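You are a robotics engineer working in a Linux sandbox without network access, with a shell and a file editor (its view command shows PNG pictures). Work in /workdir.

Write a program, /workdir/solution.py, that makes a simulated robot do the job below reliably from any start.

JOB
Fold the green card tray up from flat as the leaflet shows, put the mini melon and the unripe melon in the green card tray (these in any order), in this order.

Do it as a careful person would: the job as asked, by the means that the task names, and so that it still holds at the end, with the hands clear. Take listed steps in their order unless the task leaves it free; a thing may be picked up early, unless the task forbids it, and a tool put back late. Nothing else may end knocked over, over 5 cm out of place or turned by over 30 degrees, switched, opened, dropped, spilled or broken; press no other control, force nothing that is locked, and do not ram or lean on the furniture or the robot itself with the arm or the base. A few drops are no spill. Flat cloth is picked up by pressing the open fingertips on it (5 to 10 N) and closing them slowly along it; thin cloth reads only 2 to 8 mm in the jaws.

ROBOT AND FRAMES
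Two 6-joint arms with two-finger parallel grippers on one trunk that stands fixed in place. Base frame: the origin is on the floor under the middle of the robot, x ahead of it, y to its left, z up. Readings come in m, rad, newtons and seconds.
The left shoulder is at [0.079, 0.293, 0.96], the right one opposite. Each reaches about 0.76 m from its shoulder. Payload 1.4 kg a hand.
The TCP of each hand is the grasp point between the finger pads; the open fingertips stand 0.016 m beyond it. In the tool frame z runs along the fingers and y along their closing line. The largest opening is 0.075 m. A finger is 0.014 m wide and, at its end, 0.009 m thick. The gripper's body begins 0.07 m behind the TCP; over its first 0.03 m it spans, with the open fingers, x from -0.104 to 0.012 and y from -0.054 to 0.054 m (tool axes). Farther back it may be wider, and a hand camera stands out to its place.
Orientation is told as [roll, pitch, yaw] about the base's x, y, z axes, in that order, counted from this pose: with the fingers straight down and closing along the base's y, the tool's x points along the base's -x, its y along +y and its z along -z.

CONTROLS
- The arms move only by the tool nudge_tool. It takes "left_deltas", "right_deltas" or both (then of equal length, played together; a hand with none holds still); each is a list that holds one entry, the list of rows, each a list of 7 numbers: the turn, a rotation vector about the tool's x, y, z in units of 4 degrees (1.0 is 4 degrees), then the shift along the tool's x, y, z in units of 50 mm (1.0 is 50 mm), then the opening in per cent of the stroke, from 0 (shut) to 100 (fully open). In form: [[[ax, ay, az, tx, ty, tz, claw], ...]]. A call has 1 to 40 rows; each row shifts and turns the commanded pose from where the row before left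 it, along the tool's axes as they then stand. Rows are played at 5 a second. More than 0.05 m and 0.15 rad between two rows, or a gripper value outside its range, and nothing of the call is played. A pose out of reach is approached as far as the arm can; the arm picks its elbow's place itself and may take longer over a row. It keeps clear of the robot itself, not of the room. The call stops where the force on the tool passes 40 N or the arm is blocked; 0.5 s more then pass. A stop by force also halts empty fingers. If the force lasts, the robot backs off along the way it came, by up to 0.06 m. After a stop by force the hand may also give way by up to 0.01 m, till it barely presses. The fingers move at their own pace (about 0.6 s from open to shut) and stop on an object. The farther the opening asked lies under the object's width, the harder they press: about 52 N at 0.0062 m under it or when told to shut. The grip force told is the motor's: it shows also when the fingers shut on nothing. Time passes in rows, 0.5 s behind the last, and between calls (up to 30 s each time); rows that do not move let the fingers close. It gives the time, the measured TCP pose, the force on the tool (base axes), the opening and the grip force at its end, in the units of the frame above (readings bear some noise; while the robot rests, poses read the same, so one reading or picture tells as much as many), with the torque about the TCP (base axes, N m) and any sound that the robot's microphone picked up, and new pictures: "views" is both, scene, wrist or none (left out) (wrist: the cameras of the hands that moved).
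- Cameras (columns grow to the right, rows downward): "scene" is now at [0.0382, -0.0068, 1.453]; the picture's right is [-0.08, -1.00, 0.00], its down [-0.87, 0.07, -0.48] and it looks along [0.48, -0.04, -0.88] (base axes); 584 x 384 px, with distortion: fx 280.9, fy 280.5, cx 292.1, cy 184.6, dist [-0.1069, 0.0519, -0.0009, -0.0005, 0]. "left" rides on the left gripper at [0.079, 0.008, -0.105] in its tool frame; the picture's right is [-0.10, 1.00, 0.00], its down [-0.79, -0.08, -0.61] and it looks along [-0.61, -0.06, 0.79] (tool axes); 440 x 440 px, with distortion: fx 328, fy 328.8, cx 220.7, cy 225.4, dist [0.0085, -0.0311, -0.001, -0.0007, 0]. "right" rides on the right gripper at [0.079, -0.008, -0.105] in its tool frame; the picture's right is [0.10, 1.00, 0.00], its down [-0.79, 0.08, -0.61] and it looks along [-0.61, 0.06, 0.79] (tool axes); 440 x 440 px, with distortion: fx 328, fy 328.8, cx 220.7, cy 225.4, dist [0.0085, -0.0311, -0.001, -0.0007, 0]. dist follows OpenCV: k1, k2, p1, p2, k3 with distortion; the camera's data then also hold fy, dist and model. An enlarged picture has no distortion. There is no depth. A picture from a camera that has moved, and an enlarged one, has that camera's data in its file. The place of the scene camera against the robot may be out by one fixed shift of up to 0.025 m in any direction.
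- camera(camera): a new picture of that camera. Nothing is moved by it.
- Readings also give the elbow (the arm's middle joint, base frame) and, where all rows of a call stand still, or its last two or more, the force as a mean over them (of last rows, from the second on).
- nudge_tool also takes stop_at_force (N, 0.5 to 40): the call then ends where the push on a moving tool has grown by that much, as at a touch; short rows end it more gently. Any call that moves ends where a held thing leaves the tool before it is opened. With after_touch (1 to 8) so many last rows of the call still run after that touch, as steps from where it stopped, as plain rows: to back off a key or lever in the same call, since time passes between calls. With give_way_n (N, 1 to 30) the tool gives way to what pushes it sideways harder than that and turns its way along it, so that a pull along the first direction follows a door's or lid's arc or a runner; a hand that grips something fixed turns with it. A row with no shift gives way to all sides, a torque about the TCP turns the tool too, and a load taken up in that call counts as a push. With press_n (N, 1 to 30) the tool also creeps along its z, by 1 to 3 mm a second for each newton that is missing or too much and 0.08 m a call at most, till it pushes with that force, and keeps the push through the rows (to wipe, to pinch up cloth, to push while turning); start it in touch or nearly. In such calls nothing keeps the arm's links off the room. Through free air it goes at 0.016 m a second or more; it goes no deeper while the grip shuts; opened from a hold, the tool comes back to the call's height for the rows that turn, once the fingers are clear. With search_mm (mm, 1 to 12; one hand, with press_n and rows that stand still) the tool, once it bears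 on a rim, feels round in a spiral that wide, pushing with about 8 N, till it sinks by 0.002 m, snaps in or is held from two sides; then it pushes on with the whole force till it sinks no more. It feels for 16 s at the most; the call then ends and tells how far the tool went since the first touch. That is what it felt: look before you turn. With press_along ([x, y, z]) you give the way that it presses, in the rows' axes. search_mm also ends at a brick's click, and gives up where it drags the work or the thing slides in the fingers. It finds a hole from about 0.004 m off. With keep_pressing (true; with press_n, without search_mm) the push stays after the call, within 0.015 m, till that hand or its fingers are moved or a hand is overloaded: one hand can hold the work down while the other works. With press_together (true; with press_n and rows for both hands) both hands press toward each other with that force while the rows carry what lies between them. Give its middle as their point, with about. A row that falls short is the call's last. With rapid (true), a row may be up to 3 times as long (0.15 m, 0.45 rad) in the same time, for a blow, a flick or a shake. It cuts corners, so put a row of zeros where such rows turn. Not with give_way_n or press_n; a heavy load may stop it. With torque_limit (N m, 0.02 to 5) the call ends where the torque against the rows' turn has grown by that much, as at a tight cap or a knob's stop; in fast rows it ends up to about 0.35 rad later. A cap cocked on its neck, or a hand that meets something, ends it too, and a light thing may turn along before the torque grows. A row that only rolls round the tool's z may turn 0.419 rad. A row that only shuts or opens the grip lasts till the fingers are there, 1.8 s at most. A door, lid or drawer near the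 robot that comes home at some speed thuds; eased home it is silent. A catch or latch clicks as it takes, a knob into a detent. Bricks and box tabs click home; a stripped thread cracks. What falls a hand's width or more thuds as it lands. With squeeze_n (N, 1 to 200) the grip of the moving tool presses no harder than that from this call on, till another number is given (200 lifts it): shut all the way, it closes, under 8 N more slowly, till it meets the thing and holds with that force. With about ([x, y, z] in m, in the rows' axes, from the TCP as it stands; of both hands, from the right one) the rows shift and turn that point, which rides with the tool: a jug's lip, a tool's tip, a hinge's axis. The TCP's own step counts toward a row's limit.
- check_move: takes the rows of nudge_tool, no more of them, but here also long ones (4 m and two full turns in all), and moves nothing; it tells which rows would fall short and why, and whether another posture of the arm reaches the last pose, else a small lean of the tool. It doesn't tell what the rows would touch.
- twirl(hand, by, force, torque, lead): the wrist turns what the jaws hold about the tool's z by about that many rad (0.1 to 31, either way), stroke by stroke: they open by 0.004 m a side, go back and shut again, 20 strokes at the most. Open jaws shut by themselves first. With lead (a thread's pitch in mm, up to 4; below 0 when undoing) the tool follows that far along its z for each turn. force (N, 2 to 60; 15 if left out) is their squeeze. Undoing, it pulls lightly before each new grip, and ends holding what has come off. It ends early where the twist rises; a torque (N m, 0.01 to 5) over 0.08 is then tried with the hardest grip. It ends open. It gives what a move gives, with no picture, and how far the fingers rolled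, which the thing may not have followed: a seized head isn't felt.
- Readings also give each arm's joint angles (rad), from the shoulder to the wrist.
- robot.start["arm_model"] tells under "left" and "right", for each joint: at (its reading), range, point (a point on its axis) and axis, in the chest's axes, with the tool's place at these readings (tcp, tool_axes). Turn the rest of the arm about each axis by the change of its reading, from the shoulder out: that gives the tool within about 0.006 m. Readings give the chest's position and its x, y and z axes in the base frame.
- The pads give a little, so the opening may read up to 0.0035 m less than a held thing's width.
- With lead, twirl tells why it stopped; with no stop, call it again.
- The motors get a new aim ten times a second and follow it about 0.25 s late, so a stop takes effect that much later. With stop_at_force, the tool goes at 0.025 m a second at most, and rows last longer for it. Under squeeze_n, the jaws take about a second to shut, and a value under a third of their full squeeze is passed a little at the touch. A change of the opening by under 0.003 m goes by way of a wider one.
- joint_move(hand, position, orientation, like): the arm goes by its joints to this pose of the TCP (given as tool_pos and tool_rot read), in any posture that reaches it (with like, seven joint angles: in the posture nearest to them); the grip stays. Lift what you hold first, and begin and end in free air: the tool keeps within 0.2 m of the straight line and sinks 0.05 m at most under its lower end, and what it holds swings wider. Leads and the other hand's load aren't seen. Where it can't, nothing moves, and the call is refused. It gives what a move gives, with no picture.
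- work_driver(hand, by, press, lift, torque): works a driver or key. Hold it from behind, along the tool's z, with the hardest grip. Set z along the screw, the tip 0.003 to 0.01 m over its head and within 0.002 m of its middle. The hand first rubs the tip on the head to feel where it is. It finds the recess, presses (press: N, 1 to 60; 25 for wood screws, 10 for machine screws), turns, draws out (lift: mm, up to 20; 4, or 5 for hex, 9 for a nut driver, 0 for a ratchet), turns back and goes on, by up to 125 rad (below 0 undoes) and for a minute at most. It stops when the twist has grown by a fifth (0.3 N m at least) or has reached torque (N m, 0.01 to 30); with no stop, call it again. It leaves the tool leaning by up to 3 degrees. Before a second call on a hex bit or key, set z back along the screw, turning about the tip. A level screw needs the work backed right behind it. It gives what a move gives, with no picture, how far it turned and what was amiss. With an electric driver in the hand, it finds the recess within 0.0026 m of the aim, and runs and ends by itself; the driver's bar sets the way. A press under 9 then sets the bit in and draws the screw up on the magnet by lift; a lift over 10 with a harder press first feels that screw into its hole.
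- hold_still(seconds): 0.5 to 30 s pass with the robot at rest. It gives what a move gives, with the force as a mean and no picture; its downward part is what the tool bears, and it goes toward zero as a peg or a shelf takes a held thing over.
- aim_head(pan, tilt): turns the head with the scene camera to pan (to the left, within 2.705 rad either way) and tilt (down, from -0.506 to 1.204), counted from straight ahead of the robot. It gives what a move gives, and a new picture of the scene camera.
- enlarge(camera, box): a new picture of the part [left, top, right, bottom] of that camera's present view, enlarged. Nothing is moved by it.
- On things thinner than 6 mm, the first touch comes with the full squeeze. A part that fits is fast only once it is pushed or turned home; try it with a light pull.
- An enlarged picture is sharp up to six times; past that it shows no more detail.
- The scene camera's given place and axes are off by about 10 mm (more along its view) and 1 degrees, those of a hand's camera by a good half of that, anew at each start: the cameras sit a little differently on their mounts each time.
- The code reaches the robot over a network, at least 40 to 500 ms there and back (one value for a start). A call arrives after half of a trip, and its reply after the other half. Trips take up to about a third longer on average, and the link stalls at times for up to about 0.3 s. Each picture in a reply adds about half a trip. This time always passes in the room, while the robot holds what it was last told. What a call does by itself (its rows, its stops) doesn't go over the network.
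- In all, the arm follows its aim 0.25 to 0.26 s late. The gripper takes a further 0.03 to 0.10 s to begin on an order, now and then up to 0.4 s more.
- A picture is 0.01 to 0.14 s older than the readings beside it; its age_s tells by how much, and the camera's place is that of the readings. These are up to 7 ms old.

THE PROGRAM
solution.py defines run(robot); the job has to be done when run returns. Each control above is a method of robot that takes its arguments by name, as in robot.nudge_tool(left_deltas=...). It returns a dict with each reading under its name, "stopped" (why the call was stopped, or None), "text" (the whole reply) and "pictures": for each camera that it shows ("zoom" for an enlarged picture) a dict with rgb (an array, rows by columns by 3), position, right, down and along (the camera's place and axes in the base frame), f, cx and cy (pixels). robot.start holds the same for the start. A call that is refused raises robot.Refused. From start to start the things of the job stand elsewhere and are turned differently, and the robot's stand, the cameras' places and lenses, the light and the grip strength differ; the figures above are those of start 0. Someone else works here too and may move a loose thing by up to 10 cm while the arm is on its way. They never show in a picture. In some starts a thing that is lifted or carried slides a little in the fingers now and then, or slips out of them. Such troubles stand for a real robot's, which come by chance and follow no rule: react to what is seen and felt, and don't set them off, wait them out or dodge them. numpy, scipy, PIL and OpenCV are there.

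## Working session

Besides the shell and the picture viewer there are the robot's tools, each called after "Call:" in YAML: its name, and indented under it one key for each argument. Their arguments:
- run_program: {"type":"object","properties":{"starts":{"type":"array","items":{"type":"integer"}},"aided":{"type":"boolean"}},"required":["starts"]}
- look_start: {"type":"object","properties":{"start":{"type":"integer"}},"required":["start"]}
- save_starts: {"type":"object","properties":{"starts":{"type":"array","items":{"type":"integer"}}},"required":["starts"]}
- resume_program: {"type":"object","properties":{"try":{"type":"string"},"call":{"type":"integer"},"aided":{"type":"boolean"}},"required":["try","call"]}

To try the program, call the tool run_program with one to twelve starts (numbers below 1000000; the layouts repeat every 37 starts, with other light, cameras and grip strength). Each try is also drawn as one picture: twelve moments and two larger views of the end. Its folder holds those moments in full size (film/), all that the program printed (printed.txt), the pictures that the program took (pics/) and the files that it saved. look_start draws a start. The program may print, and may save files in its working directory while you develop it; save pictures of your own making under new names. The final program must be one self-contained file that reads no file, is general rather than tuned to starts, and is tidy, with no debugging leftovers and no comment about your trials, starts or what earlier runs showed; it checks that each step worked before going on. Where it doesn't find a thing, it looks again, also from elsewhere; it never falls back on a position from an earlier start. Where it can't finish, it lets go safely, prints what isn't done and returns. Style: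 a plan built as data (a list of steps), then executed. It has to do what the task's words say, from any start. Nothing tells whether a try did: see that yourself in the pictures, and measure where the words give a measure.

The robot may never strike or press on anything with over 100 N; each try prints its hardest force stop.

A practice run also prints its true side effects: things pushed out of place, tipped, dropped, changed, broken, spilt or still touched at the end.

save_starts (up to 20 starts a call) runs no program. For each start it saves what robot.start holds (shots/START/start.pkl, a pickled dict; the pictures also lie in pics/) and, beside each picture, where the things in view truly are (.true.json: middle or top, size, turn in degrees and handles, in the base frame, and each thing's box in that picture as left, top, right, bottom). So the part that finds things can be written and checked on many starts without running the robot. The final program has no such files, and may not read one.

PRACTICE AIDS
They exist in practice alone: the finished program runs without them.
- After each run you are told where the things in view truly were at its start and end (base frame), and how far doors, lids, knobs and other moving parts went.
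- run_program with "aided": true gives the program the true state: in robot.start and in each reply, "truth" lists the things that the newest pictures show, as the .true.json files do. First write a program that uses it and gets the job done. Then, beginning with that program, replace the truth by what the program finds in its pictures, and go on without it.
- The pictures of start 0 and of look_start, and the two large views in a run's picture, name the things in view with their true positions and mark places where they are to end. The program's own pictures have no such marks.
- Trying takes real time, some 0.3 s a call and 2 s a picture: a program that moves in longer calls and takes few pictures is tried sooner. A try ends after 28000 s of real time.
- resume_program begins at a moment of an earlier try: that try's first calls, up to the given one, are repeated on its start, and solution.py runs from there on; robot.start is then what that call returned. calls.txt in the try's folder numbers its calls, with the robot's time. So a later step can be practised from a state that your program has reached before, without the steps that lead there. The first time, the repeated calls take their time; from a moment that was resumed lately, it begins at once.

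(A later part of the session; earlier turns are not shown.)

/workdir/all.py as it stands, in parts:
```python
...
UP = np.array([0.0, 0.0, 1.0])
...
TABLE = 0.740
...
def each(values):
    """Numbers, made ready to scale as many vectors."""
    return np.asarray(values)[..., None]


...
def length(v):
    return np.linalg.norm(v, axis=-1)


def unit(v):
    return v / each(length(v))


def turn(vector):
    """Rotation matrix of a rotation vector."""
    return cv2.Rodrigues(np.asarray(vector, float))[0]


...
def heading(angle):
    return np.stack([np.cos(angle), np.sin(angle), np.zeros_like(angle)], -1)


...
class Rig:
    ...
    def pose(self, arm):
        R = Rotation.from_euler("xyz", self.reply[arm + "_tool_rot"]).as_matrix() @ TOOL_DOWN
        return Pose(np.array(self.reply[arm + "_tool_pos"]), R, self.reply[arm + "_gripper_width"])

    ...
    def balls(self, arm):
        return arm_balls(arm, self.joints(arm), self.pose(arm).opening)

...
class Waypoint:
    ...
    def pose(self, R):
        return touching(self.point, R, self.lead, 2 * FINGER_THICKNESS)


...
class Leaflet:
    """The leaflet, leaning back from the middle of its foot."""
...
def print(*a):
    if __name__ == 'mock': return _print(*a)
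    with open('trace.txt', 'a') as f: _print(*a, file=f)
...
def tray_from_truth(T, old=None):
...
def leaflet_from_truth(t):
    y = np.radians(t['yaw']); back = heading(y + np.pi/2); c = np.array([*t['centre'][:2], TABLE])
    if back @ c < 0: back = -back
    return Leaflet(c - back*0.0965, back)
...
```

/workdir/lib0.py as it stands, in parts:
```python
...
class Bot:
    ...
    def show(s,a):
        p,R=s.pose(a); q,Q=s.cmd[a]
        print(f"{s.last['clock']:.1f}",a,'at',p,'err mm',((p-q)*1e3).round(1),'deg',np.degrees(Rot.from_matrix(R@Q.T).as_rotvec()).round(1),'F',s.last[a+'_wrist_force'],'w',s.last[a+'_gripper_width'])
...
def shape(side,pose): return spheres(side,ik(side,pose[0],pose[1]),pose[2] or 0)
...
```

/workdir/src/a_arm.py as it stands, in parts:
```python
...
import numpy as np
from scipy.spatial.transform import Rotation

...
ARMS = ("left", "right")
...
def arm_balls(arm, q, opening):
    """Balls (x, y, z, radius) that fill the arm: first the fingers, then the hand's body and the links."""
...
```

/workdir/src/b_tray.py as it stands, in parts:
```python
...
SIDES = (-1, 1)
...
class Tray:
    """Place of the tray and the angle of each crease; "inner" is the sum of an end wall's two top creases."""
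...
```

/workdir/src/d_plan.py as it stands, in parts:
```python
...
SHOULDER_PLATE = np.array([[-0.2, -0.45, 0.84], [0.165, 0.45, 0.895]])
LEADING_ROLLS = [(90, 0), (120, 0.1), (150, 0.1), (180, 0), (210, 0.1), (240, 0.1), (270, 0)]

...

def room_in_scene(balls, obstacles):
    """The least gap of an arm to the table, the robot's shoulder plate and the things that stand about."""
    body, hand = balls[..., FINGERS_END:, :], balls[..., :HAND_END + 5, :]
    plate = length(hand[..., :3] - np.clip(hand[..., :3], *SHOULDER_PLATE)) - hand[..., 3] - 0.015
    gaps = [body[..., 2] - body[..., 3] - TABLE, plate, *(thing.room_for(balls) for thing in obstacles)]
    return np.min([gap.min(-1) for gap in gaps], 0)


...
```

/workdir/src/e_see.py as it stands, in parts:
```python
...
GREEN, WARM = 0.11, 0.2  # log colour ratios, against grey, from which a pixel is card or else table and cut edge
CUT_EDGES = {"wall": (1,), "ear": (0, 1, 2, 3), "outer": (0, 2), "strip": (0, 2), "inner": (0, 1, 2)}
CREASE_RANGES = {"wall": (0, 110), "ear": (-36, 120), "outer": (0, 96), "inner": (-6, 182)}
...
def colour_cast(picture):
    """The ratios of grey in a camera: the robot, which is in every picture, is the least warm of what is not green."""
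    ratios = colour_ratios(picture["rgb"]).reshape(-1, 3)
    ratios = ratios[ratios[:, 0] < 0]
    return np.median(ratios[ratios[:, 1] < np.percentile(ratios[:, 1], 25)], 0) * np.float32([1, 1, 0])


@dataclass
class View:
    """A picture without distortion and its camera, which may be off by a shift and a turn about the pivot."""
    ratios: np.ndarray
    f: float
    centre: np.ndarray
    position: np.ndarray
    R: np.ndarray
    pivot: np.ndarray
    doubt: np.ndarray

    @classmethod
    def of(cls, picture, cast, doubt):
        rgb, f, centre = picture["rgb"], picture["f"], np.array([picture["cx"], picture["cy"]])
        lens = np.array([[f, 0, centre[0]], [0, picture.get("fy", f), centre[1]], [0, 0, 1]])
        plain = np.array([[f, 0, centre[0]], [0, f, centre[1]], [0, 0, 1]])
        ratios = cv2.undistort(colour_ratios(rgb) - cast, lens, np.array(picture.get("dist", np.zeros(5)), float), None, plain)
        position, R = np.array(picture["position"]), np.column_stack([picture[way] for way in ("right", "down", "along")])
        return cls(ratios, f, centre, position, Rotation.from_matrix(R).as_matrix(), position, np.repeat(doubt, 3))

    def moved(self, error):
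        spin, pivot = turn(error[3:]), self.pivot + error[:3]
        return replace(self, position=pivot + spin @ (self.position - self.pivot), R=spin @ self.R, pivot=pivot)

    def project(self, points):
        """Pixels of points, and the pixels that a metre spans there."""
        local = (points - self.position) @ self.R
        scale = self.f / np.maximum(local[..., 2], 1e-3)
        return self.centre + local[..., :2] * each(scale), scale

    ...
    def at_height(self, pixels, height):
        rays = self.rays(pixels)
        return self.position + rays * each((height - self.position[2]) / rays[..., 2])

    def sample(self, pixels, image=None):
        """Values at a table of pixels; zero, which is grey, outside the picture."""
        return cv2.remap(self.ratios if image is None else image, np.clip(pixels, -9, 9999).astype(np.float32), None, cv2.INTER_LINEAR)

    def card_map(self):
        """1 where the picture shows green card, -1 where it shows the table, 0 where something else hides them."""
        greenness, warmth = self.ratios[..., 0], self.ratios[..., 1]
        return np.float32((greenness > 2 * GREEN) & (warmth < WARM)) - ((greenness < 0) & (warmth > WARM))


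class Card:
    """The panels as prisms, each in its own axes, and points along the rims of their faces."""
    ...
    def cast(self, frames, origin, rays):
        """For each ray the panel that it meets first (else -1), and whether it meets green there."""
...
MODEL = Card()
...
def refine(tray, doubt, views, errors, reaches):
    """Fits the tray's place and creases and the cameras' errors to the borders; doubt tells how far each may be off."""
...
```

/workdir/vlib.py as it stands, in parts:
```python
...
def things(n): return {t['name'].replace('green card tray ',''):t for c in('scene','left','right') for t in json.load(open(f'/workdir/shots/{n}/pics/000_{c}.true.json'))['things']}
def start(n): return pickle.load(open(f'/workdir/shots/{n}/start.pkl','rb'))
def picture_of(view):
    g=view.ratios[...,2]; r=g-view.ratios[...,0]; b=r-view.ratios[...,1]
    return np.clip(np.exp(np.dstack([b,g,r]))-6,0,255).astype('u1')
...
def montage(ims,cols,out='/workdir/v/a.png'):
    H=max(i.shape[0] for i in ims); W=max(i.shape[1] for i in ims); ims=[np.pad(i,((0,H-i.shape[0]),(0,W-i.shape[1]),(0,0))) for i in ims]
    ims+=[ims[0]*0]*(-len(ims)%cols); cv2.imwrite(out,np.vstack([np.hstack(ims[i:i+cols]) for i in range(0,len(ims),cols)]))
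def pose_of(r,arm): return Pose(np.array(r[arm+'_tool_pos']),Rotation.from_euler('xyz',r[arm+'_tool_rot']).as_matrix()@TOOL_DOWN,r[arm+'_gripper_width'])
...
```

View /workdir/v/a.png

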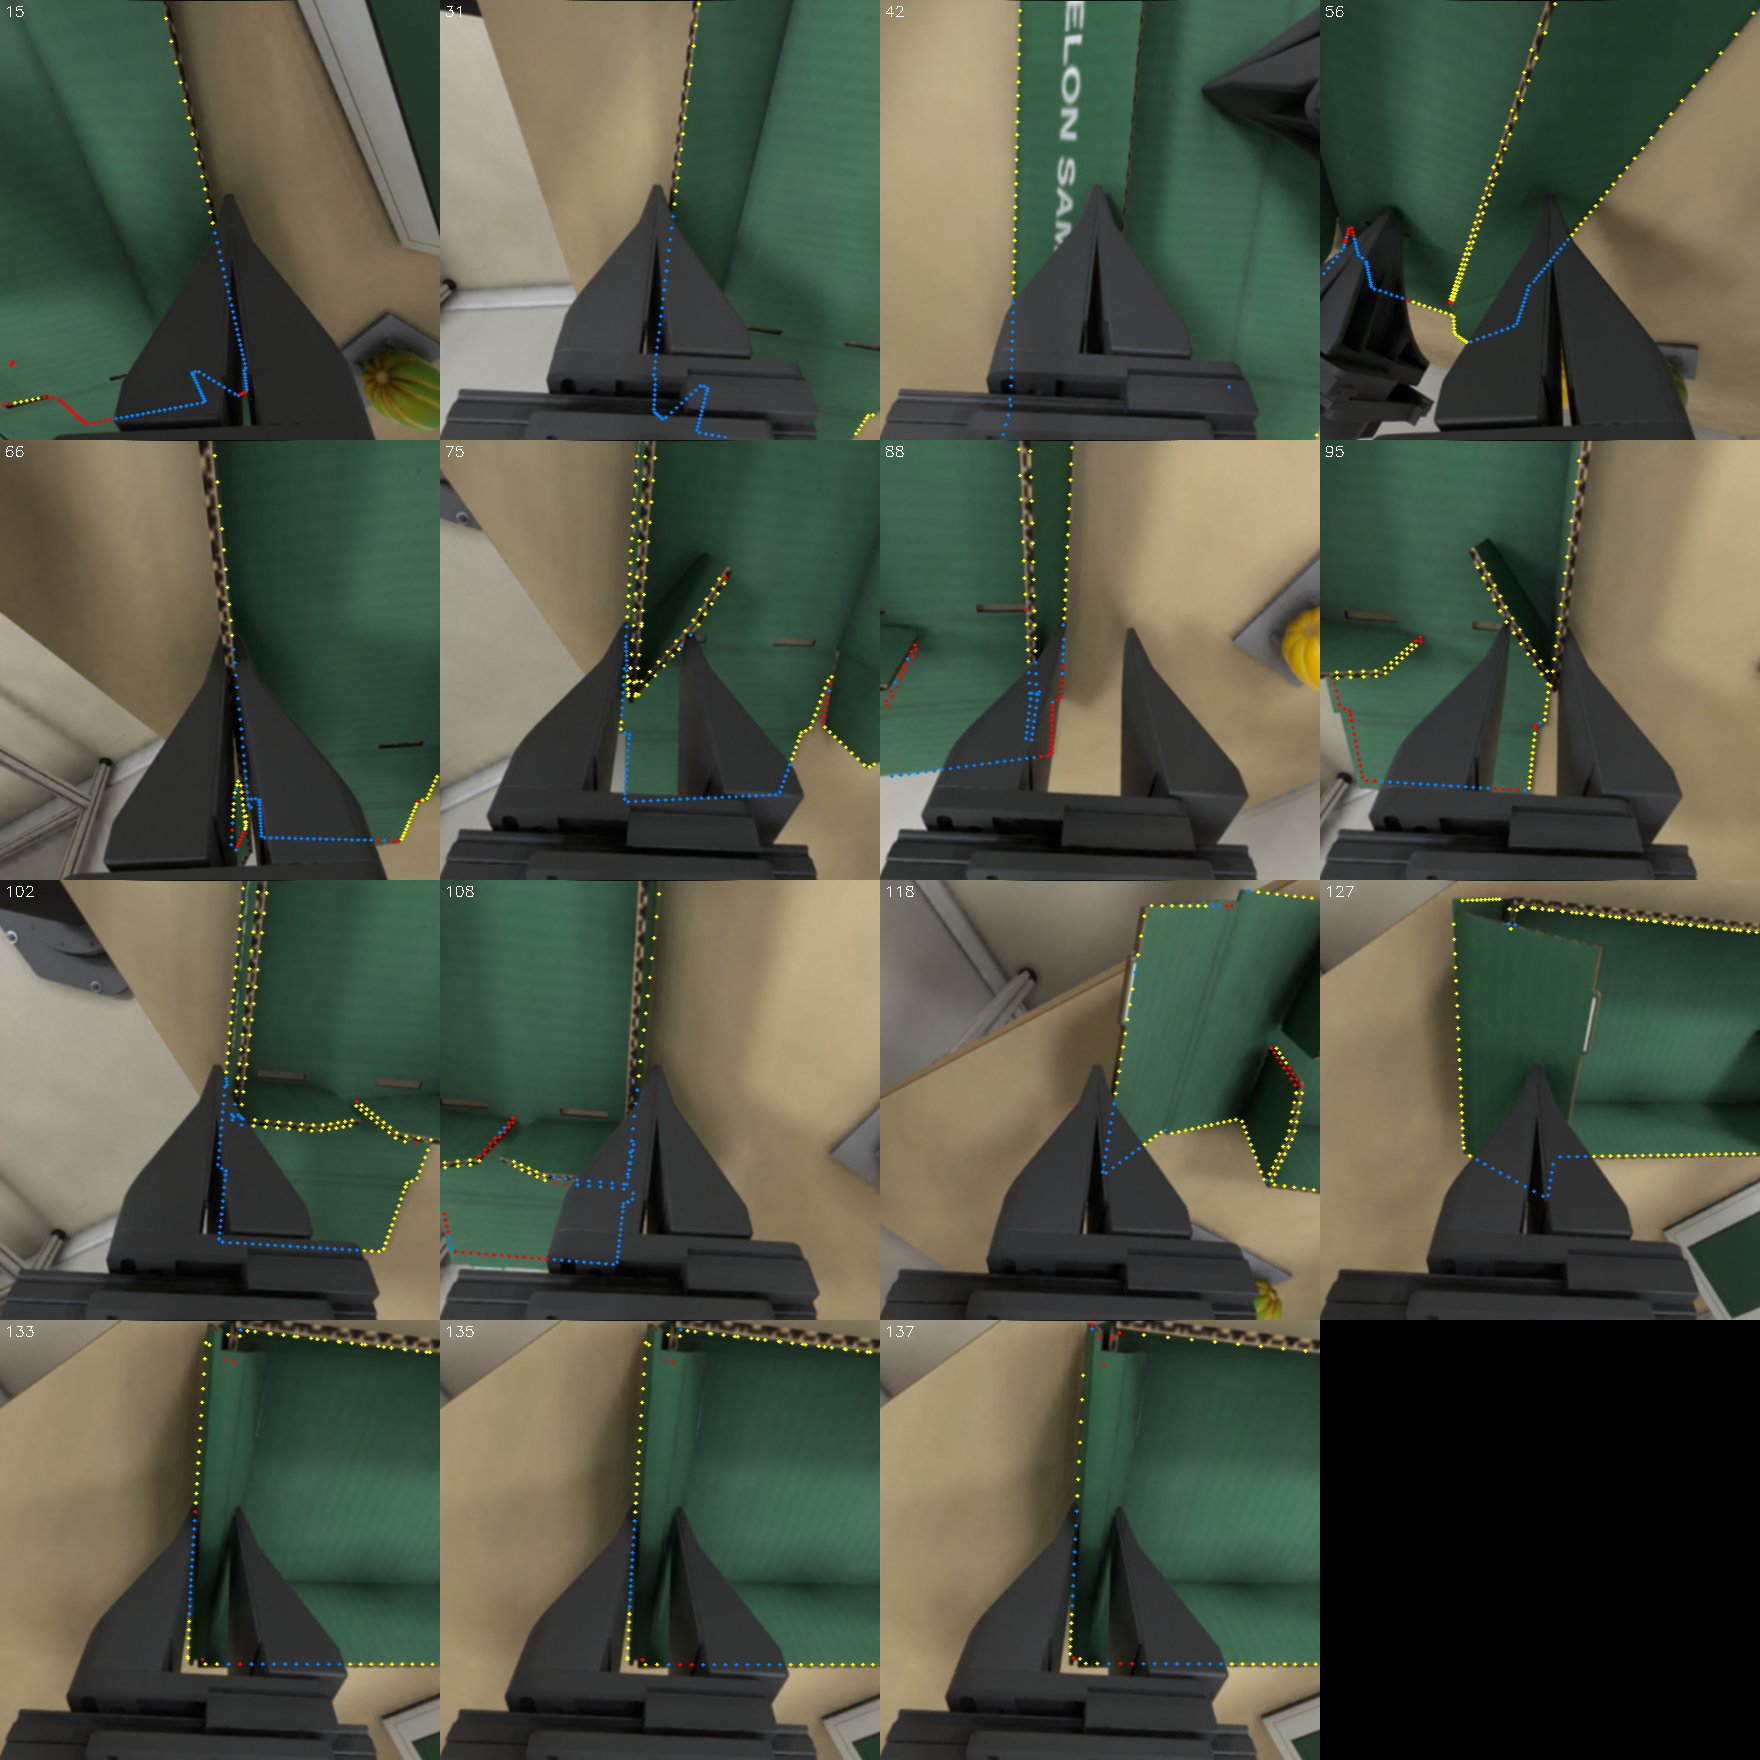

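```bash
cd /workdir && cat >> src/e_see.py <<'E'


FINGER_POINT = np.array([0.0, 0.001, 0.016])  # the point of a finger as its camera sees it, from the middle of its pad's plane


def mount_error(view, pose):
    """How far a hand's camera sits from its given place, in tool axes, told by the open fingertips; None if they don't show."""
    greenness, warmth, brightness = np.moveaxis(view.ratios, -1, 0)
    tips = pose.p + np.array([(FINGER_POINT + [0, pose.opening / 2, 0]) * [1, s, 1] for s in SIDES]) @ pose.R.T
    seen = []
    for column, row in view.project(tips)[0].round().astype(int):
        window = np.s_[row - 35:row + 60, column - 35:column + 35]
        level = np.percentile(brightness[row + 70:row + 90, column - 35:column + 35], 40)
        dark = (greenness[window] < 1.5 * GREEN) & (warmth[window] < WARM) & (brightness[window] < level + 0.55)
        _, labels = cv2.connectedComponents(cv2.morphologyEx(np.uint8(dark), cv2.MORPH_OPEN, np.ones((3, 3))))
        finger = labels == np.bincount(labels[-1], labels[-1] > 0).argmax()
        top = finger.any(1).argmax()
        if top == 0 or top > 70 or not 6 < finger[top + 12].sum() < 22:
            return None
        seen.append([column - 35 + np.nonzero(finger[top:top + 3])[1].mean(), row - 35 + top - 0.5])
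    rays = unit(view.rays(np.array(seen)))
    across = np.eye(3) - rays[:, :, None] * rays[:, None, :]
    position = np.linalg.solve(across.sum(0), (across @ each(tips)).sum(0))[:, 0]
    return (position - view.position) @ pose.R
E
cat > t3.py <<'E'
from vlib import *
E={'left':[],'right':[]}; ims=[]
for n in list(range(37))+[58,95,132,169]:
    st=start(n)
    for c in ('left','right'):
        pic=st['pictures'][c]; v=View.of(pic,colour_cast(pic),(.005,.06)); P=pose_of(st,c); e=mount_error(v,P)
        if e is None: print(n,c,'none',P.opening); ims.append(picture_of(v)[100:320,80:380]); continue
        E[c].append(e*1e3)
for c in E: A=np.array(E[c]); print(c,len(A),A.mean(0),A.std(0)); print(np.round(A.T).astype(int))
montage(ims,6)
E
python3 t3.py
```

```text
0 right none 0.0749
2 left none 0.0748
2 right none 0.0749
3 left none 0.0752
3 right none 0.0749
4 left none 0.075
4 right none 0.0749
5 right none 0.075
8 right none 0.0751
10 left none 0.0751
11 left none 0.0749
11 right none 0.0752
12 right none 0.075
13 left none 0.075
13 right none 0.0747
14 right none 0.0751
15 right none 0.0749
16 right none 0.0751
17 left none 0.075
18 right none 0.075
20 right none 0.075
22 right none 0.0751
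23 right none 0.0753
24 right none 0.0747
25 right none 0.075
27 right none 0.075
28 right none 0.0753
32 right none 0.075
34 right none 0.0752
35 right none 0.0749
36 right none 0.075
58 right none 0.075
95 right none 0.075
169 right none 0.0748
left 34 [-6.334  0.081  1.793] [4.977 3.716 6.061]
[[ -5 -13  -2  -2  -6  -8   5   0  -6  -4  -8 -11  -5   0   0  -6  -9 -10  -9 -13   1 -16   3  -9  -8  -7 -10 -12  -7  -2 -14  -4 -10 -10]
 [ -1  -4   7   0   1  -5  -2  -2  -1  -8   5   0   8   1   5   2  -1  -7   7   1   0   1  -1   4  -1   3  -3   1   1   1  -5  -5   2  -1]
 [  0   8   3  -8  -5   5  -8  -2   0   3  -3   4   5   0 -13  -7   2   4   4   1  -2   7   2  -1   2   6  14   8   0   6  19   3   6   0]]
right 14 [-6.352  0.012  0.121] [4.302 3.336 5.638]
[[-11  -7  -1  -2  -3 -10  -5 -14 -12 -10   1  -4  -8  -4]
 [ -1   3   1   1   5  -1  -1  -6   5  -8   2  -1   0   2]
 [  2   8  -5   3  -7   4   3   0   7   3 -11  -6  -4   3]]
```

View /workdir/v/a.png

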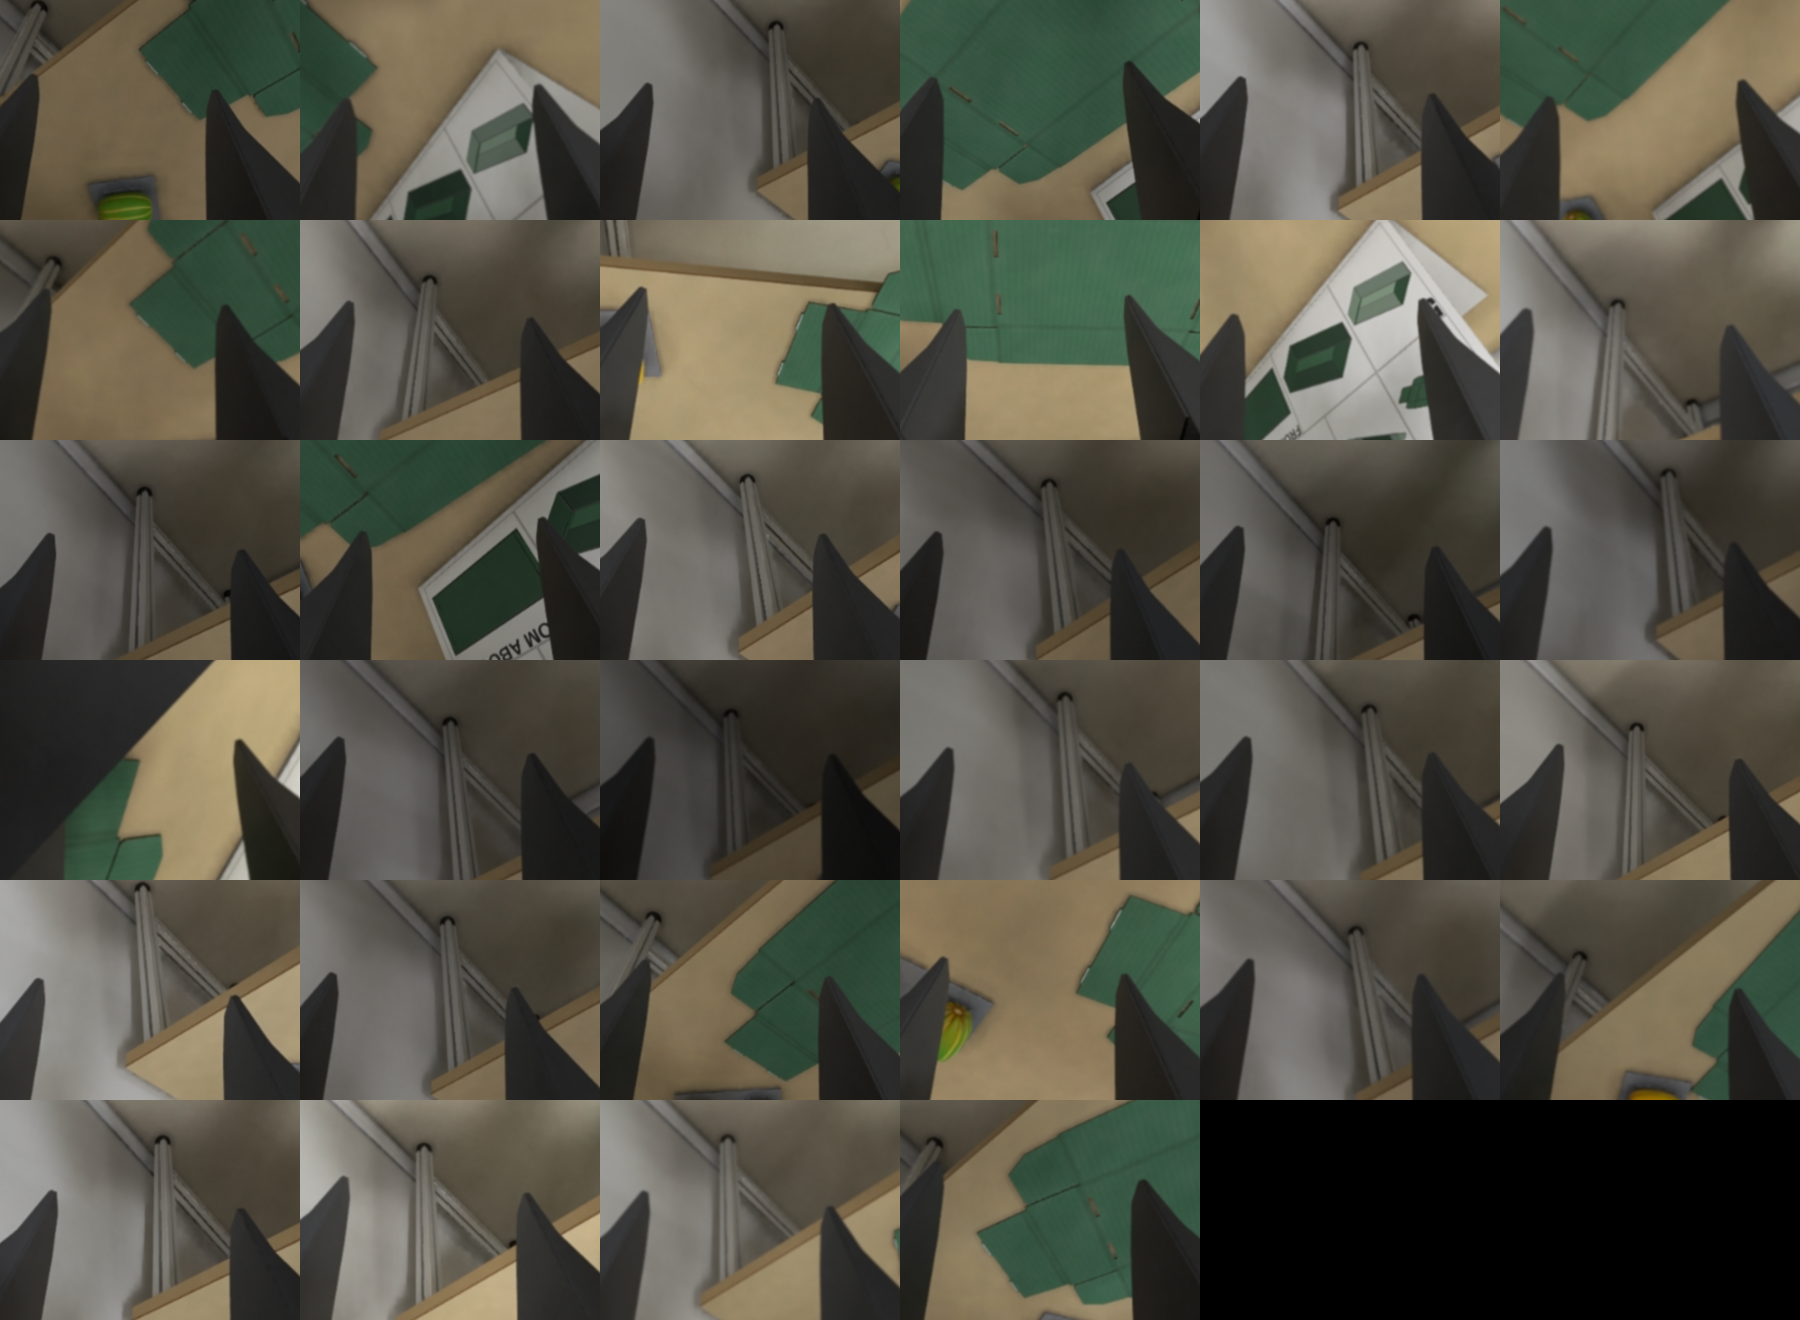

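```bash
cd /workdir && python3 - <<'E'
s=open('src/e_see.py').read()
s=s.replace("np.array([0.0, 0.001, 0.016])","np.array([0.006, 0.001, 0.015])")
s=s.replace('''        level = np.percentile(brightness[row + 70:row + 90, column - 35:column + 35], 40)
        dark = (greenness[window] < 1.5 * GREEN) & (warmth[window] < WARM) & (brightness[window] < level + 0.55)
''','''        grey = (greenness[window] < 1.5 * GREEN) & (warmth[window] < WARM)
        if not grey[-20:].any() or grey[:10].mean() > 0.2:
            return None
        dark = grey & (brightness[window] < np.percentile(brightness[window][-20:][grey[-20:]], 75) + 0.45)
''')
s=s.replace("not 6 < finger[top + 12].sum() < 22","not 7 < finger[top + 12].sum() < 21 or finger[top + 2].sum() > 11")
s+='''

def best_placing(points, weights, maps, guess, spread):
    """Where on the table (x, y, yaw) a set of weighted points gathers most from the (view, map) pairs, and how much."""
    best, step = np.array(guess, float), np.array([0.02, 0.02, 0.12])
    for counts in (np.ceil(spread / step), (3, 3, 3), (3, 3, 3)):
        xs, ys, yaws = (middle + size * np.arange(-count, count + 1) for middle, size, count in zip(best, step, counts))
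        shifts = np.array([(x, y, TABLE) for x, y in product(xs, ys)])
        scores = np.array([sum(view.sample(view.project(shifts[:, None] + points @ turn(UP * yaw).T)[0], image) @ weights
                               for view, image in maps) for yaw in yaws])
        yaw, shift = np.unravel_index(scores.argmax(), scores.shape)
        best, step = np.array([*shifts[shift, :2], yaws[yaw]]), step / 3
    return best, scores.max()


def locate_tray(tray, views, spread):
    """The tray's rough place, from its green against the table all round it."""
    frames = Card.frames(Tray(0, 0, 0, tray.angles))
    grid = np.array([(u, v, TABLE) for u in np.arange(-0.3, 0.31, 0.02) for v in np.arange(-0.18, 0.19, 0.02)])
    covered = MODEL.cast(frames, UP * 100, grid - UP * 100)[0] >= 0
    far = length(grid[:, None] - grid[covered]).min(1)
    points, weights = grid[far < 0.045] - UP * TABLE, np.where(covered, 1.0, -0.6)[far < 0.045]
    place, _ = best_placing(points, weights, [(view, view.card_map()) for view in views], (tray.x, tray.y, tray.yaw), spread)
    return Tray(*place, tray.angles)


def find_leaflet(views):
    """The leaflet: paper and green drawings, with neither just beside or below them."""
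    grid = np.array(list(product(np.arange(-0.255, 0.26, 0.03), np.arange(-0.045, 0.33, 0.03))))
    inside = (np.abs(grid[:, 0]) < 0.21) & (grid[:, 1] > 0)
    points = np.column_stack([np.where(grid[:, 1] > 0, 0.588, 1) * grid[:, 1], grid[:, 0], 0.809 * np.maximum(grid[:, 1], 0)])
    maps = []
    for view in views:
        greenness, warmth, brightness = np.moveaxis(view.ratios, -1, 0)
        table = (greenness < 0) & (warmth > 1.5 * WARM)
        paper = (warmth < WARM / 2) & (brightness > np.median(brightness[table]) - 0.1)
        drawn = cv2.dilate(np.uint8((greenness > GREEN) & (cv2.blur(np.float32(paper), (31, 31)) > 0.15)), np.ones((5, 5))) > 0
        maps.append((view, np.float32(np.where(drawn, 1.5, 0.5 * paper - table))))
    (x, y, yaw), score = best_placing(points, np.where(inside, 1.0, -1.0), maps, (0.55, 0.1, 0), (0.35, 0.55, 1.6))
    return Leaflet(np.array([x, y, TABLE]), heading(yaw)), score
'''
open('src/e_see.py','w').write(s)
E
python3 t3.py | tail -9
cat > t4.py <<'E'
from vlib import *
ims=[]
for n in list(range(37))+[58,95,132,169]:
    st=start(n); T=things(n); true=tray_from_truth(T); pic=st['pictures']['scene']; v=View.of(pic,colour_cast(pic),(.012,.017))
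    t0=time.time(); t=locate_tray(Tray(.45,.05,-np.pi/2),[v],(.3,.4,1.57)); t1=time.time(); L,sc=find_leaflet([v]); t2=time.time()
    out=f'{n} tray {(t.x-true.x)*1e3:.0f} {(t.y-true.y)*1e3:.0f} {np.degrees(t.yaw-true.yaw):.0f} leaflet {L.foot[:2]} {np.degrees(np.arctan2(L.back[1],L.back[0])):.0f} sc {sc:.0f}'
    if 'leaflet' in T: R=leaflet_from_truth(T['leaflet']); out+=f' err {((L.foot-R.foot)[:2]*1e3).round()} {np.degrees(np.cross(R.back,L.back)[2]):.0f}'
    print(out)
    im=picture_of(v); side=np.cross(UP,L.back)
    cv2.polylines(im,[v.project(np.array([L.foot+side*.21*a+b*(L.back*.193+UP*.265) for a,b in((-1,0),(1,0),(1,1),(-1,1))]))[0].astype(np.int32)],True,(255,0,255),2)
    cv2.putText(im,str(n),(4,26),0,1,(0,255,255),2); ims.append(cv2.resize(im,None,fx=.45,fy=.45,interpolation=cv2.INTER_AREA))
print(t1-t0,t2-t1); montage(ims,7)
E
python3 t4.py
```

```text
169 right none 0.0748
left 28 [-2.057 -0.998  2.255] [6.651 3.681 6.676]
[[  1  -7 -18  -4   4   0  -2  11   0   0   2  -2  -5   6  -3  -4  -3   7 -10   9  -3  -2  -1  -4  -6   4 -15 -14]
 [ -1  -4   1  -3   0   1  -5  -2  -1  -1  -8   5   0   1  -1  -7   7   0   1  -1   4  -1   3  -3   1   1  -6  -9]
 [ -1   7   3   9  -9  -6   4  -9  -7  -1   2  -4   3  -1   1   3   3  -3   6   1  -2   1   5  13   7   5  21  14]]
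right 5 [-1.395  2.052  1.897] [3.18  2.521 5.415]
[[-5 -1  3  1 -6]
 [-1  3  5 -1  5]
 [ 1  7 -8  2  6]]
0 tray 30 -19 -0 leaflet [0.483 0.507] -41 sc 127 err [-48. 237.] -57
1 tray 11 29 0 leaflet [0.643 0.202] 0 sc 163
2 tray 34 1 -0 leaflet [0.543 0.36 ] 53 sc 168 err [48.  3.] 2
3 tray -26 -4 1 leaflet [0.463 0.396] 45 sc 145
4 tray 4 -1 0 leaflet [0.566 0.264] 47 sc 151 err [ 1. 12.] 1
5 tray -6 -9 -0 leaflet [0.55  0.211] 66 sc 119 err [ -1. -12.] 1
6 tray 13 3 0 leaflet [0.737 0.378] 5 sc 191
7 tray 31 -11 -0 leaflet [0.63  0.313] 41 sc 163
8 tray 15 -7 0 leaflet [0.768 0.324] 5 sc 188
9 tray -24 30 1 leaflet [0.57  0.351] 40 sc 167 err [-20.  39.] 2
10 tray -17 -19 1 leaflet [0.799 0.287] 7 sc 170
11 tray 26 2 0 leaflet [0.501 0.376] 48 sc 168 err [17. 14.] 1
12 tray 19 -12 1 leaflet [0.499 0.271] 35 sc 101 err [ 31. -42.] -4
13 tray 11 7 0 leaflet [0.426 0.293] 45 sc 100 err [15. 24.] 0
14 tray 5 -8 -0 leaflet [0.47  0.316] 37 sc 117 err [2. 7.] -6
15 tray 14 -47 1 leaflet [0.454 0.258] 56 sc 129 err [  6. -32.] -2
16 tray 5 9 1 leaflet [0.434 0.38 ] 63 sc 150
17 tray -4 -6 -1 leaflet [0.508 0.247] 31 sc 176
18 tray -0 35 0 leaflet [0.512 0.447] 46 sc 165
19 tray 5 8 -0 leaflet [0.723 0.411] -2 sc 181
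20 tray 5 -6 -0 leaflet [0.537 0.273] 37 sc 151
21 tray -4 -38 1 leaflet [0.466 0.222] 53 sc 119 err [ -4. -31.] -1
22 tray 13 -7 3 leaflet [0.41  0.327] 36 sc 128 err [-14.   4.] 1
23 tray -16 20 -1 leaflet [0.528 0.28 ] 23 sc 147
24 tray -15 18 -0 leaflet [0.481 0.407] -100 sc 112 err [ 14. 159.] -35
25 tray -8 2 2 leaflet [0.463 0.284] 33 sc 126 err [-10.   1.] 1
26 tray -25 -12 -0 leaflet [0.681 0.176] -14 sc 181
27 tray 22 16 -0 leaflet [0.574 0.327] 49 sc 149
28 tray 9 14 1 leaflet [0.679 0.204] 51 sc 166
29 tray -9 -7 0 leaflet [0.483 0.344] 63 sc 171
30 tray -23 -8 -0 leaflet [0.503 0.376] 40 sc 174
31 tray 9 20 -0 leaflet [0.428 0.511] -44 sc 110 err [-25. 268.] -57
32 tray 10 -14 0 leaflet [0.726 0.247] 12 sc 169
33 tray 17 -28 -0 leaflet [0.517 0.329] 61 sc 162 err [ 13. -20.] 1
34 tray -1 -1 0 leaflet [0.537 0.398] 46 sc 163
35 tray -5 -7 1 leaflet [0.574 0.14 ] 46 sc 180
36 tray 19 -17 1 leaflet [0.532 0.238] 50 sc 142
58 tray 38 -3 1 leaflet [0.439 0.504] -37 sc 129 err [-30. 252.] -57
95 tray -4 -0 1 leaflet [0.477 0.264] 57 sc 146 err [ 7. 12.] 3
132 tray -9 15 1 leaflet [0.394 0.529] -38 sc 118 err [-75. 276.] -57
169 tray 13 17 -0 leaflet [0.406 0.498] -36 sc 123 err [-64. 245.] -57
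1.673091173171997 1.6400787830352783
```

View /workdir/v/a.png

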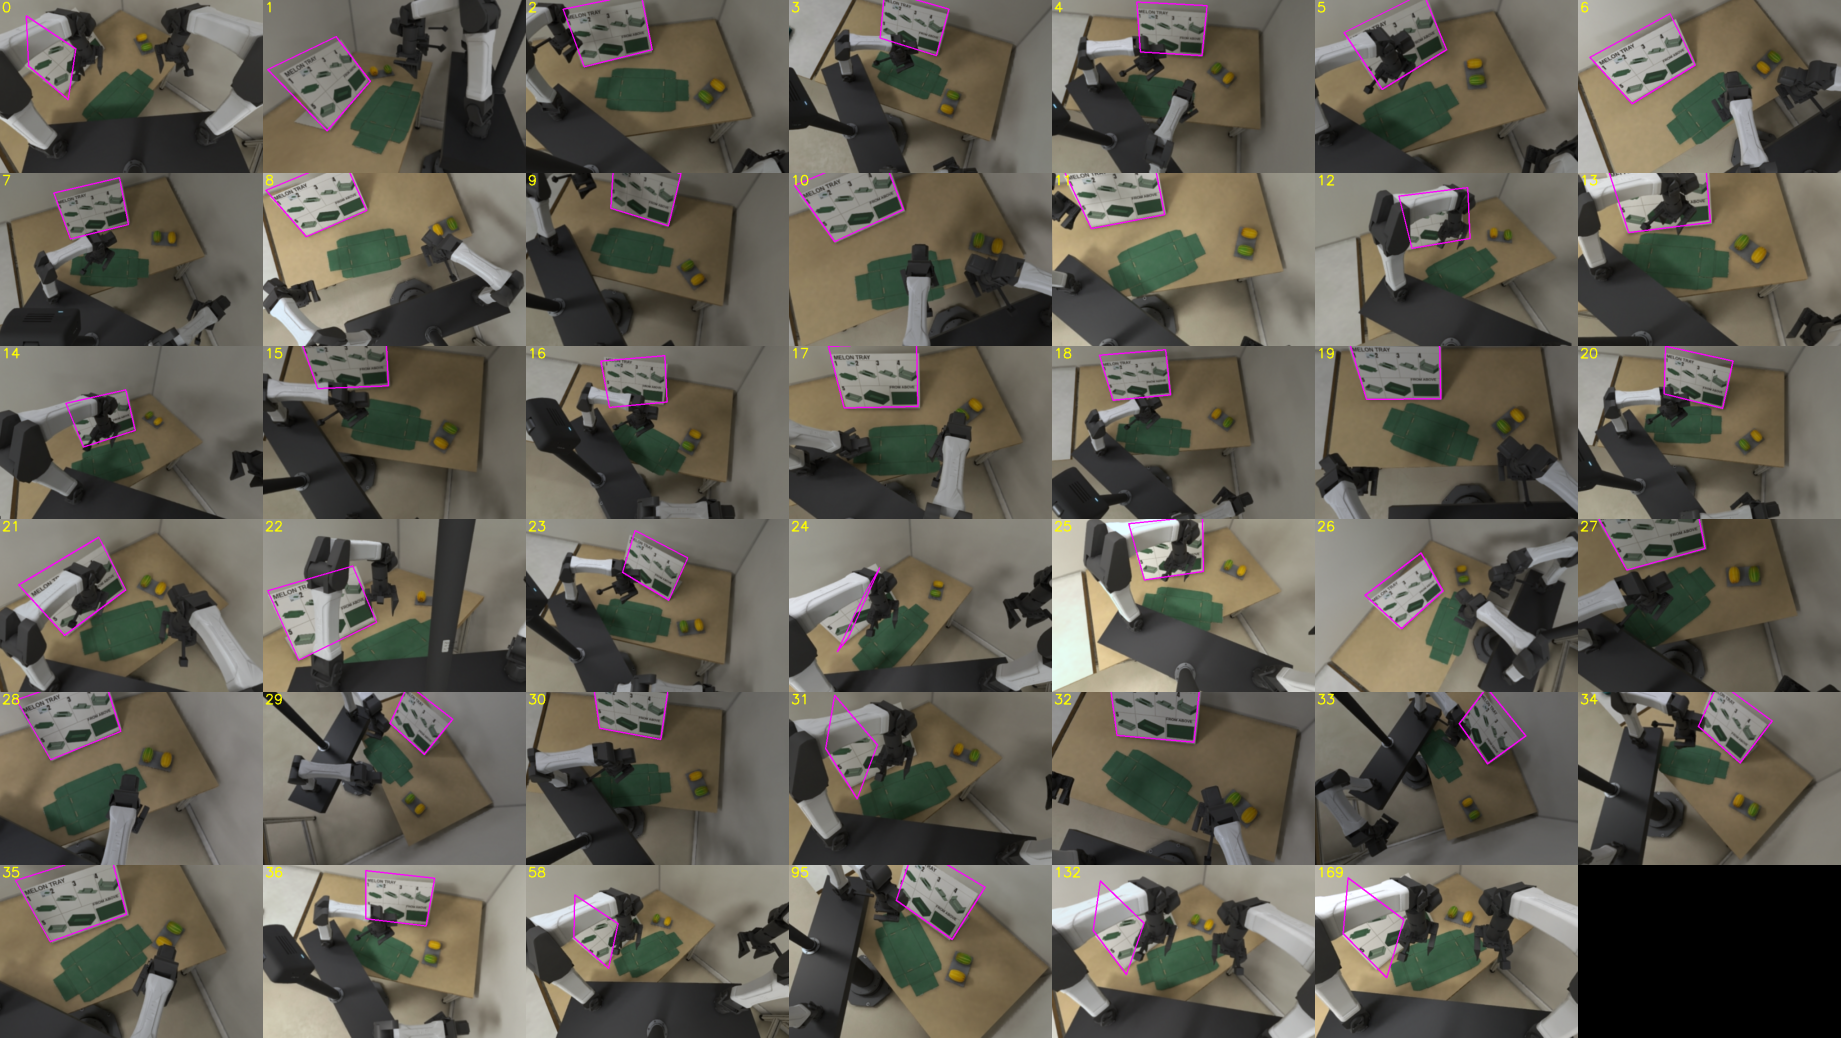

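```bash
cd /workdir && python3 - <<'E'
s=open('src/d_plan.py').read()
s=s.replace('''def room_in_scene(''','''@dataclass
class Melon:
    """A melon's middle, and the direction of its long axis."""
    centre: np.ndarray
    yaw: float

    def room_for(self, balls):
        d, axis = balls[..., :3] - self.centre, heading(self.yaw)
        along = np.clip(d @ axis, MELON_WIDE - MELON_LONG, MELON_LONG - MELON_WIDE)
        return length(d - each(along) * axis) - MELON_WIDE - balls[..., 3]


def room_in_scene(''')
s=s.replace('''LEADING_ROLLS =''','''MELON_LONG, MELON_WIDE = 0.0395, 0.027  # half axes
LEADING_ROLLS =''')
open('src/d_plan.py','w').write(s)
s=open('src/a_arm.py').read()
s=s.replace("from scipy.spatial.transform","from scipy.optimize import least_squares\nfrom scipy.spatial.transform")
open('src/a_arm.py','w').write(s)
s=open('src/e_see.py').read()
s=s.replace('''    def card_map(self):''','''    def covered(self, balls):
        """The part of the picture that these balls fill."""
        mask, ahead = np.zeros(self.ratios.shape[:2], np.uint8), (balls[:, :3] - self.position) @ self.R[:, 2] > balls[:, 3] + 0.02
        for pixel, scale, radius in zip(*self.project(balls[ahead, :3]), balls[ahead, 3]):
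            cv2.circle(mask, pixel.astype(int).tolist(), int(radius * scale) + 2, 1, -1)
        return mask > 0

    def card_map(self):''')
s=s.replace("def find_leaflet(views):","def find_leaflet(views, robot):")
s=s.replace("np.float32(np.where(drawn, 1.5, 0.5 * paper - table))","np.float32(np.where(drawn, 1.5, 0.5 * paper * ~view.covered(robot) - table))")
s+='''

def find_melons(view, robot):
    """The melons that a view shows, by name, each with the share of its outline that is seen."""
    greenness, warmth, _ = np.moveaxis(view.ratios, -1, 0)
    fruit = cv2.morphologyEx(np.float32(greenness + warmth > 0.75), cv2.MORPH_OPEN, np.ones((3, 3)))
    size = 2 * int(0.15 * np.sqrt(fruit.sum())) + 1
    green = cv2.blur((greenness + 0.08) * fruit, (size, size)) > 0
    blind = np.pad(view.covered(robot)[6:-6, 6:-6], 6, constant_values=True)
    found = {}
    for name, kind in (("mini melon", ~green), ("unripe melon", green)):
        outlines, _ = cv2.findContours(np.uint8(kind & (fruit > 0)), cv2.RETR_EXTERNAL, cv2.CHAIN_APPROX_NONE)
        hidden = blind | (cv2.dilate(fruit * ~kind, np.ones((5, 5))) > 0)
        for outline in sorted(outlines, key=cv2.contourArea)[-3:]:
            rim = outline[:, 0]
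            centre = view.at_height(rim.mean(0), MELON_HEIGHT)
            scale = view.project(centre)[1]
            if 0.3 < cv2.contourArea(outline) / (np.pi * MELON_LONG * MELON_WIDE * scale ** 2) < 2 and 0.1 < centre[0] < 1:
                rim = rim[~hidden[rim[:, 1], rim[:, 0]]]
                if len(rim) > 12:
                    found[name] = fit_melon(view, rim, centre, scale)
    return found


def fit_melon(view, rim, centre, scale):
    """The lying ellipsoid whose outline runs through the rim's pixels."""
    rays, radii = view.rays(rim.astype(float)), np.array([MELON_LONG, MELON_WIDE, MELON_WIDE]) - 0.5 / scale

    def misfits(x):
        squash = turn(UP * x[3]) / radii
        return MELON_WIDE * (length(np.cross((x[:3] - view.position) @ squash, unit(rays @ squash))) - 1)

    best = min((least_squares(lambda x: np.append(misfits(x) * np.sqrt(60 / len(rim)), 0.3 * (x[2] - MELON_HEIGHT)),
                              [*centre, yaw], loss="soft_l1", f_scale=0.001, x_scale=[0.01, 0.01, 0.01, 0.5]) for yaw in (0, 1, 2)),
               key=lambda fit: fit.cost)
    return Melon(best.x[:3], best.x[3]), (np.abs(misfits(best.x)) < 0.002 + 0.5 / scale).sum() / (6 * MELON_WIDE * scale)
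'''
s=s.replace("CUT_EDGES =","MELON_HEIGHT = TABLE + 0.03\nCUT_EDGES =")
open('src/e_see.py','w').write(s)
E
cat >> vlib.py <<'E'
def balls_of(r): return np.vstack([arm_balls(a,np.delete(r[a+'_joint angles'],2),r[a+'_gripper_width']) for a in ARMS])
def scene_view(n):
    st=start(n); T=things(n); true=tray_from_truth(T); pic=st['pictures']['scene']; v=View.of(pic,colour_cast(pic),(.02,.02))
    t=locate_tray(true,[v],(.06,.06,.1)); e=np.r_[true.x-t.x,true.y-t.y,0,0,0,0]
    _,e,_=refine(true,np.full(13,1e-5),[v],e[None],[.03,.02,.012,.008,.005,.003]); return v.moved(e[0])
E
cat > t4.py <<'E'
from vlib import *
LEAF={}
for n in list(range(37))+[58,95,132,169]:
    st=start(n); T=things(n); v=scene_view(n); B=balls_of(st); L,sc=find_leaflet([v],B); out=f'{n} sc {sc:.0f}'
    if 'leaflet' in T: R=leaflet_from_truth(T['leaflet']); out+=f' err {((L.foot-R.foot)[:2]*1e3).round()} {np.degrees(np.cross(R.back,L.back)[2]):.0f}'; L=R
    LEAF[n]=(L.foot,L.back); M=find_melons(v,B)
    for k in('mini melon','unripe melon'):
        if k in M: m,q=M[k]; out+=f" | {((m.centre-T[k]['centre'])*1e3).round()} {(np.degrees(m.yaw)-T[k]['yaw']+90)%180-90:.0f} q{q:.2f}"
        else: out+=' | none'
    print(out)
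pickle.dump(LEAF,open('leaf.pkl','wb'))
E
python3 t4.py
```

```text
0 sc 113 err [-93. 230.] -57 | [-37.   5.  40.] -3 q1.26 | [ 6. -3. -4.] -0 q1.14
1 sc 168 | [1. 2. 3.] 0 q0.99 | [ 22. -54. -33.] 3 q0.87
2 sc 168 err [15.  3.] 2 | [-28.  -3.  44.] 0 q1.19 | [-2. -0.  1.] 0 q1.11
3 sc 150 | [-8. -5. 21.] -1 q1.20 | [-3. -3.  1.] -2 q1.17
4 sc 152 err [12.  3.] 1 | [-21. -17.  59.] -0 q1.15 | [ 7. -6. -1.] -1 q0.89
5 sc 114 err [10. 10.] -1 | [-20.  -7.  35.] -1 q1.23 | [ 1. -2. -1.] -1 q1.24
6 sc 190 | [-1. 15. 26.] 1 q1.15 | [ 5.  3. -1.] 2 q1.09
7 sc 167 | [-18.  -0.  38.] 1 q1.23 | [ 4.  2. -4.] -2 q0.85
8 sc 186 | [ 6. -3. -1.] 6 q0.90 | [ 5. -3. -3.] -2 q1.16
9 sc 166 err [ 7. 12.] 1 | [-15.  -6.  34.] -2 q1.16 | [ 1. -1. -3.] -3 q0.95
10 sc 170 | [ 2. -1. -0.] -3 q0.88 | [ 1. -1. -3.] -2 q1.01
11 sc 170 err [-5.  7.] -0 | [-13.  -2.  25.] 1 q1.25 | [-1. -2. -2.] -0 q1.21
12 sc 102 err [ 55. 147.] -40 | [-15.   0.  18.] 1 q1.16 | [ 1. -3. -0.] 1 q1.14
13 sc 89 err [ 8. 10.] 0 | [-21.  -2.  45.] 1 q1.16 | [ 1. -1.  1.] -1 q0.92
14 sc 107 err [ 4. 10.] -4 | [-19.  -2.  23.] -1 q1.08 | [15. -4. -6.] -4 q0.69
15 sc 135 err [-1. 17.] 1 | [-12.  -0.  38.] 0 q1.20 | [-2. -2.  6.] -1 q1.18
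16 sc 144 | [-11.  -5.  40.] 2 q1.18 | [ 4.  5. -2.] 0 q1.15
17 sc 176 | [-32.  -3.  54.] -2 q1.18 | none
18 sc 167 | [-12.  -5.  35.] 1 q1.14 | [ 3. -2. -3.] -1 q1.07
19 sc 182 | [-20.  18.  59.] 0 q1.18 | [-4. -0.  8.] 1 q1.12
20 sc 153 | [-19.  -7.  48.] 1 q1.14 | [-0. -2. -3.] 1 q1.11
21 sc 104 err [14.  7.] -1 | [-21.  -2.  38.] 1 q1.14 | [13. -4. -8.] -3 q0.83
22 sc 116 err [-12.  22.] -4 | [-19.   5.  17.] 1 q1.03 | none
23 sc 146 | [-12.  -7.  37.] -0 q1.22 | [ 3.  3. -4.] -0 q1.01
24 sc 105 err [ 20. 153.] -38 | [-25.   7.  24.] -3 q1.24 | [ 16.  -4. -21.] -1 q1.16
25 sc 112 err [-5. 16.] -6 | [-11.   2.  12.] 5 q1.17 | [ 42.  -6. -37.] 2 q0.72
26 sc 180 | [-0. 11. 15.] 0 q1.22 | [ 10. -19. -33.] 1 q1.12
27 sc 150 | [-13.  -4.  39.] 0 q1.25 | [ 0. -2.  2.] -0 q1.23
28 sc 164 | [-8.  0. 16.] 1 q1.18 | [ 5.  3. -7.] 1 q0.89
29 sc 170 | [-5. -7. 24.] -0 q1.13 | [ -0.  -2. -12.] 2 q1.03
30 sc 172 | [-9.  1. 41.] -0 q1.23 | [ 3. -0. -1.] -1 q1.19
31 sc 98 err [ 28. 146.] -36 | [-16.   3.  20.] 0 q1.11 | [ 1.  0. -1.] 1 q1.08
32 sc 169 | [-2.  6. 37.] 1 q1.16 | [ 10.  -4. -10.] -1 q0.83
33 sc 161 err [ -0. -11.] 3 | [ 1.  0. 13.] 2 q1.14 | [ 5.  1. -2.] 0 q1.10
34 sc 163 | [ -6. -11.  37.] 2 q1.18 | [ 2. -4. -1.] 2 q1.18
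35 sc 179 | [ 29.   4. -66.] 18 q0.72 | [-0. -3. -1.] -1 q1.14
36 sc 145 | [-8. -4. 35.] 1 q1.23 | [ 5.  2. -4.] -0 q1.17
58 sc 120 err [-82. 240.] -57 | [-22.   0.  25.] 2 q1.13 | [ 37.  -2. -26.] -1 q0.71
95 sc 147 err [14.  7.] 2 | [-6. -7. 35.] -1 q1.25 | [1. 0. 5.] -2 q1.19
132 sc 103 err [-84. 245.] -57 | [-12.  -2.  18.] -0 q1.10 | [ 34.  -3. -26.] -3 q0.71
169 sc 108 err [-15. 140.] -26 | [-27.   0.  31.] 1 q1.13 | [ 19.  -3. -11.] -4 q0.77
```

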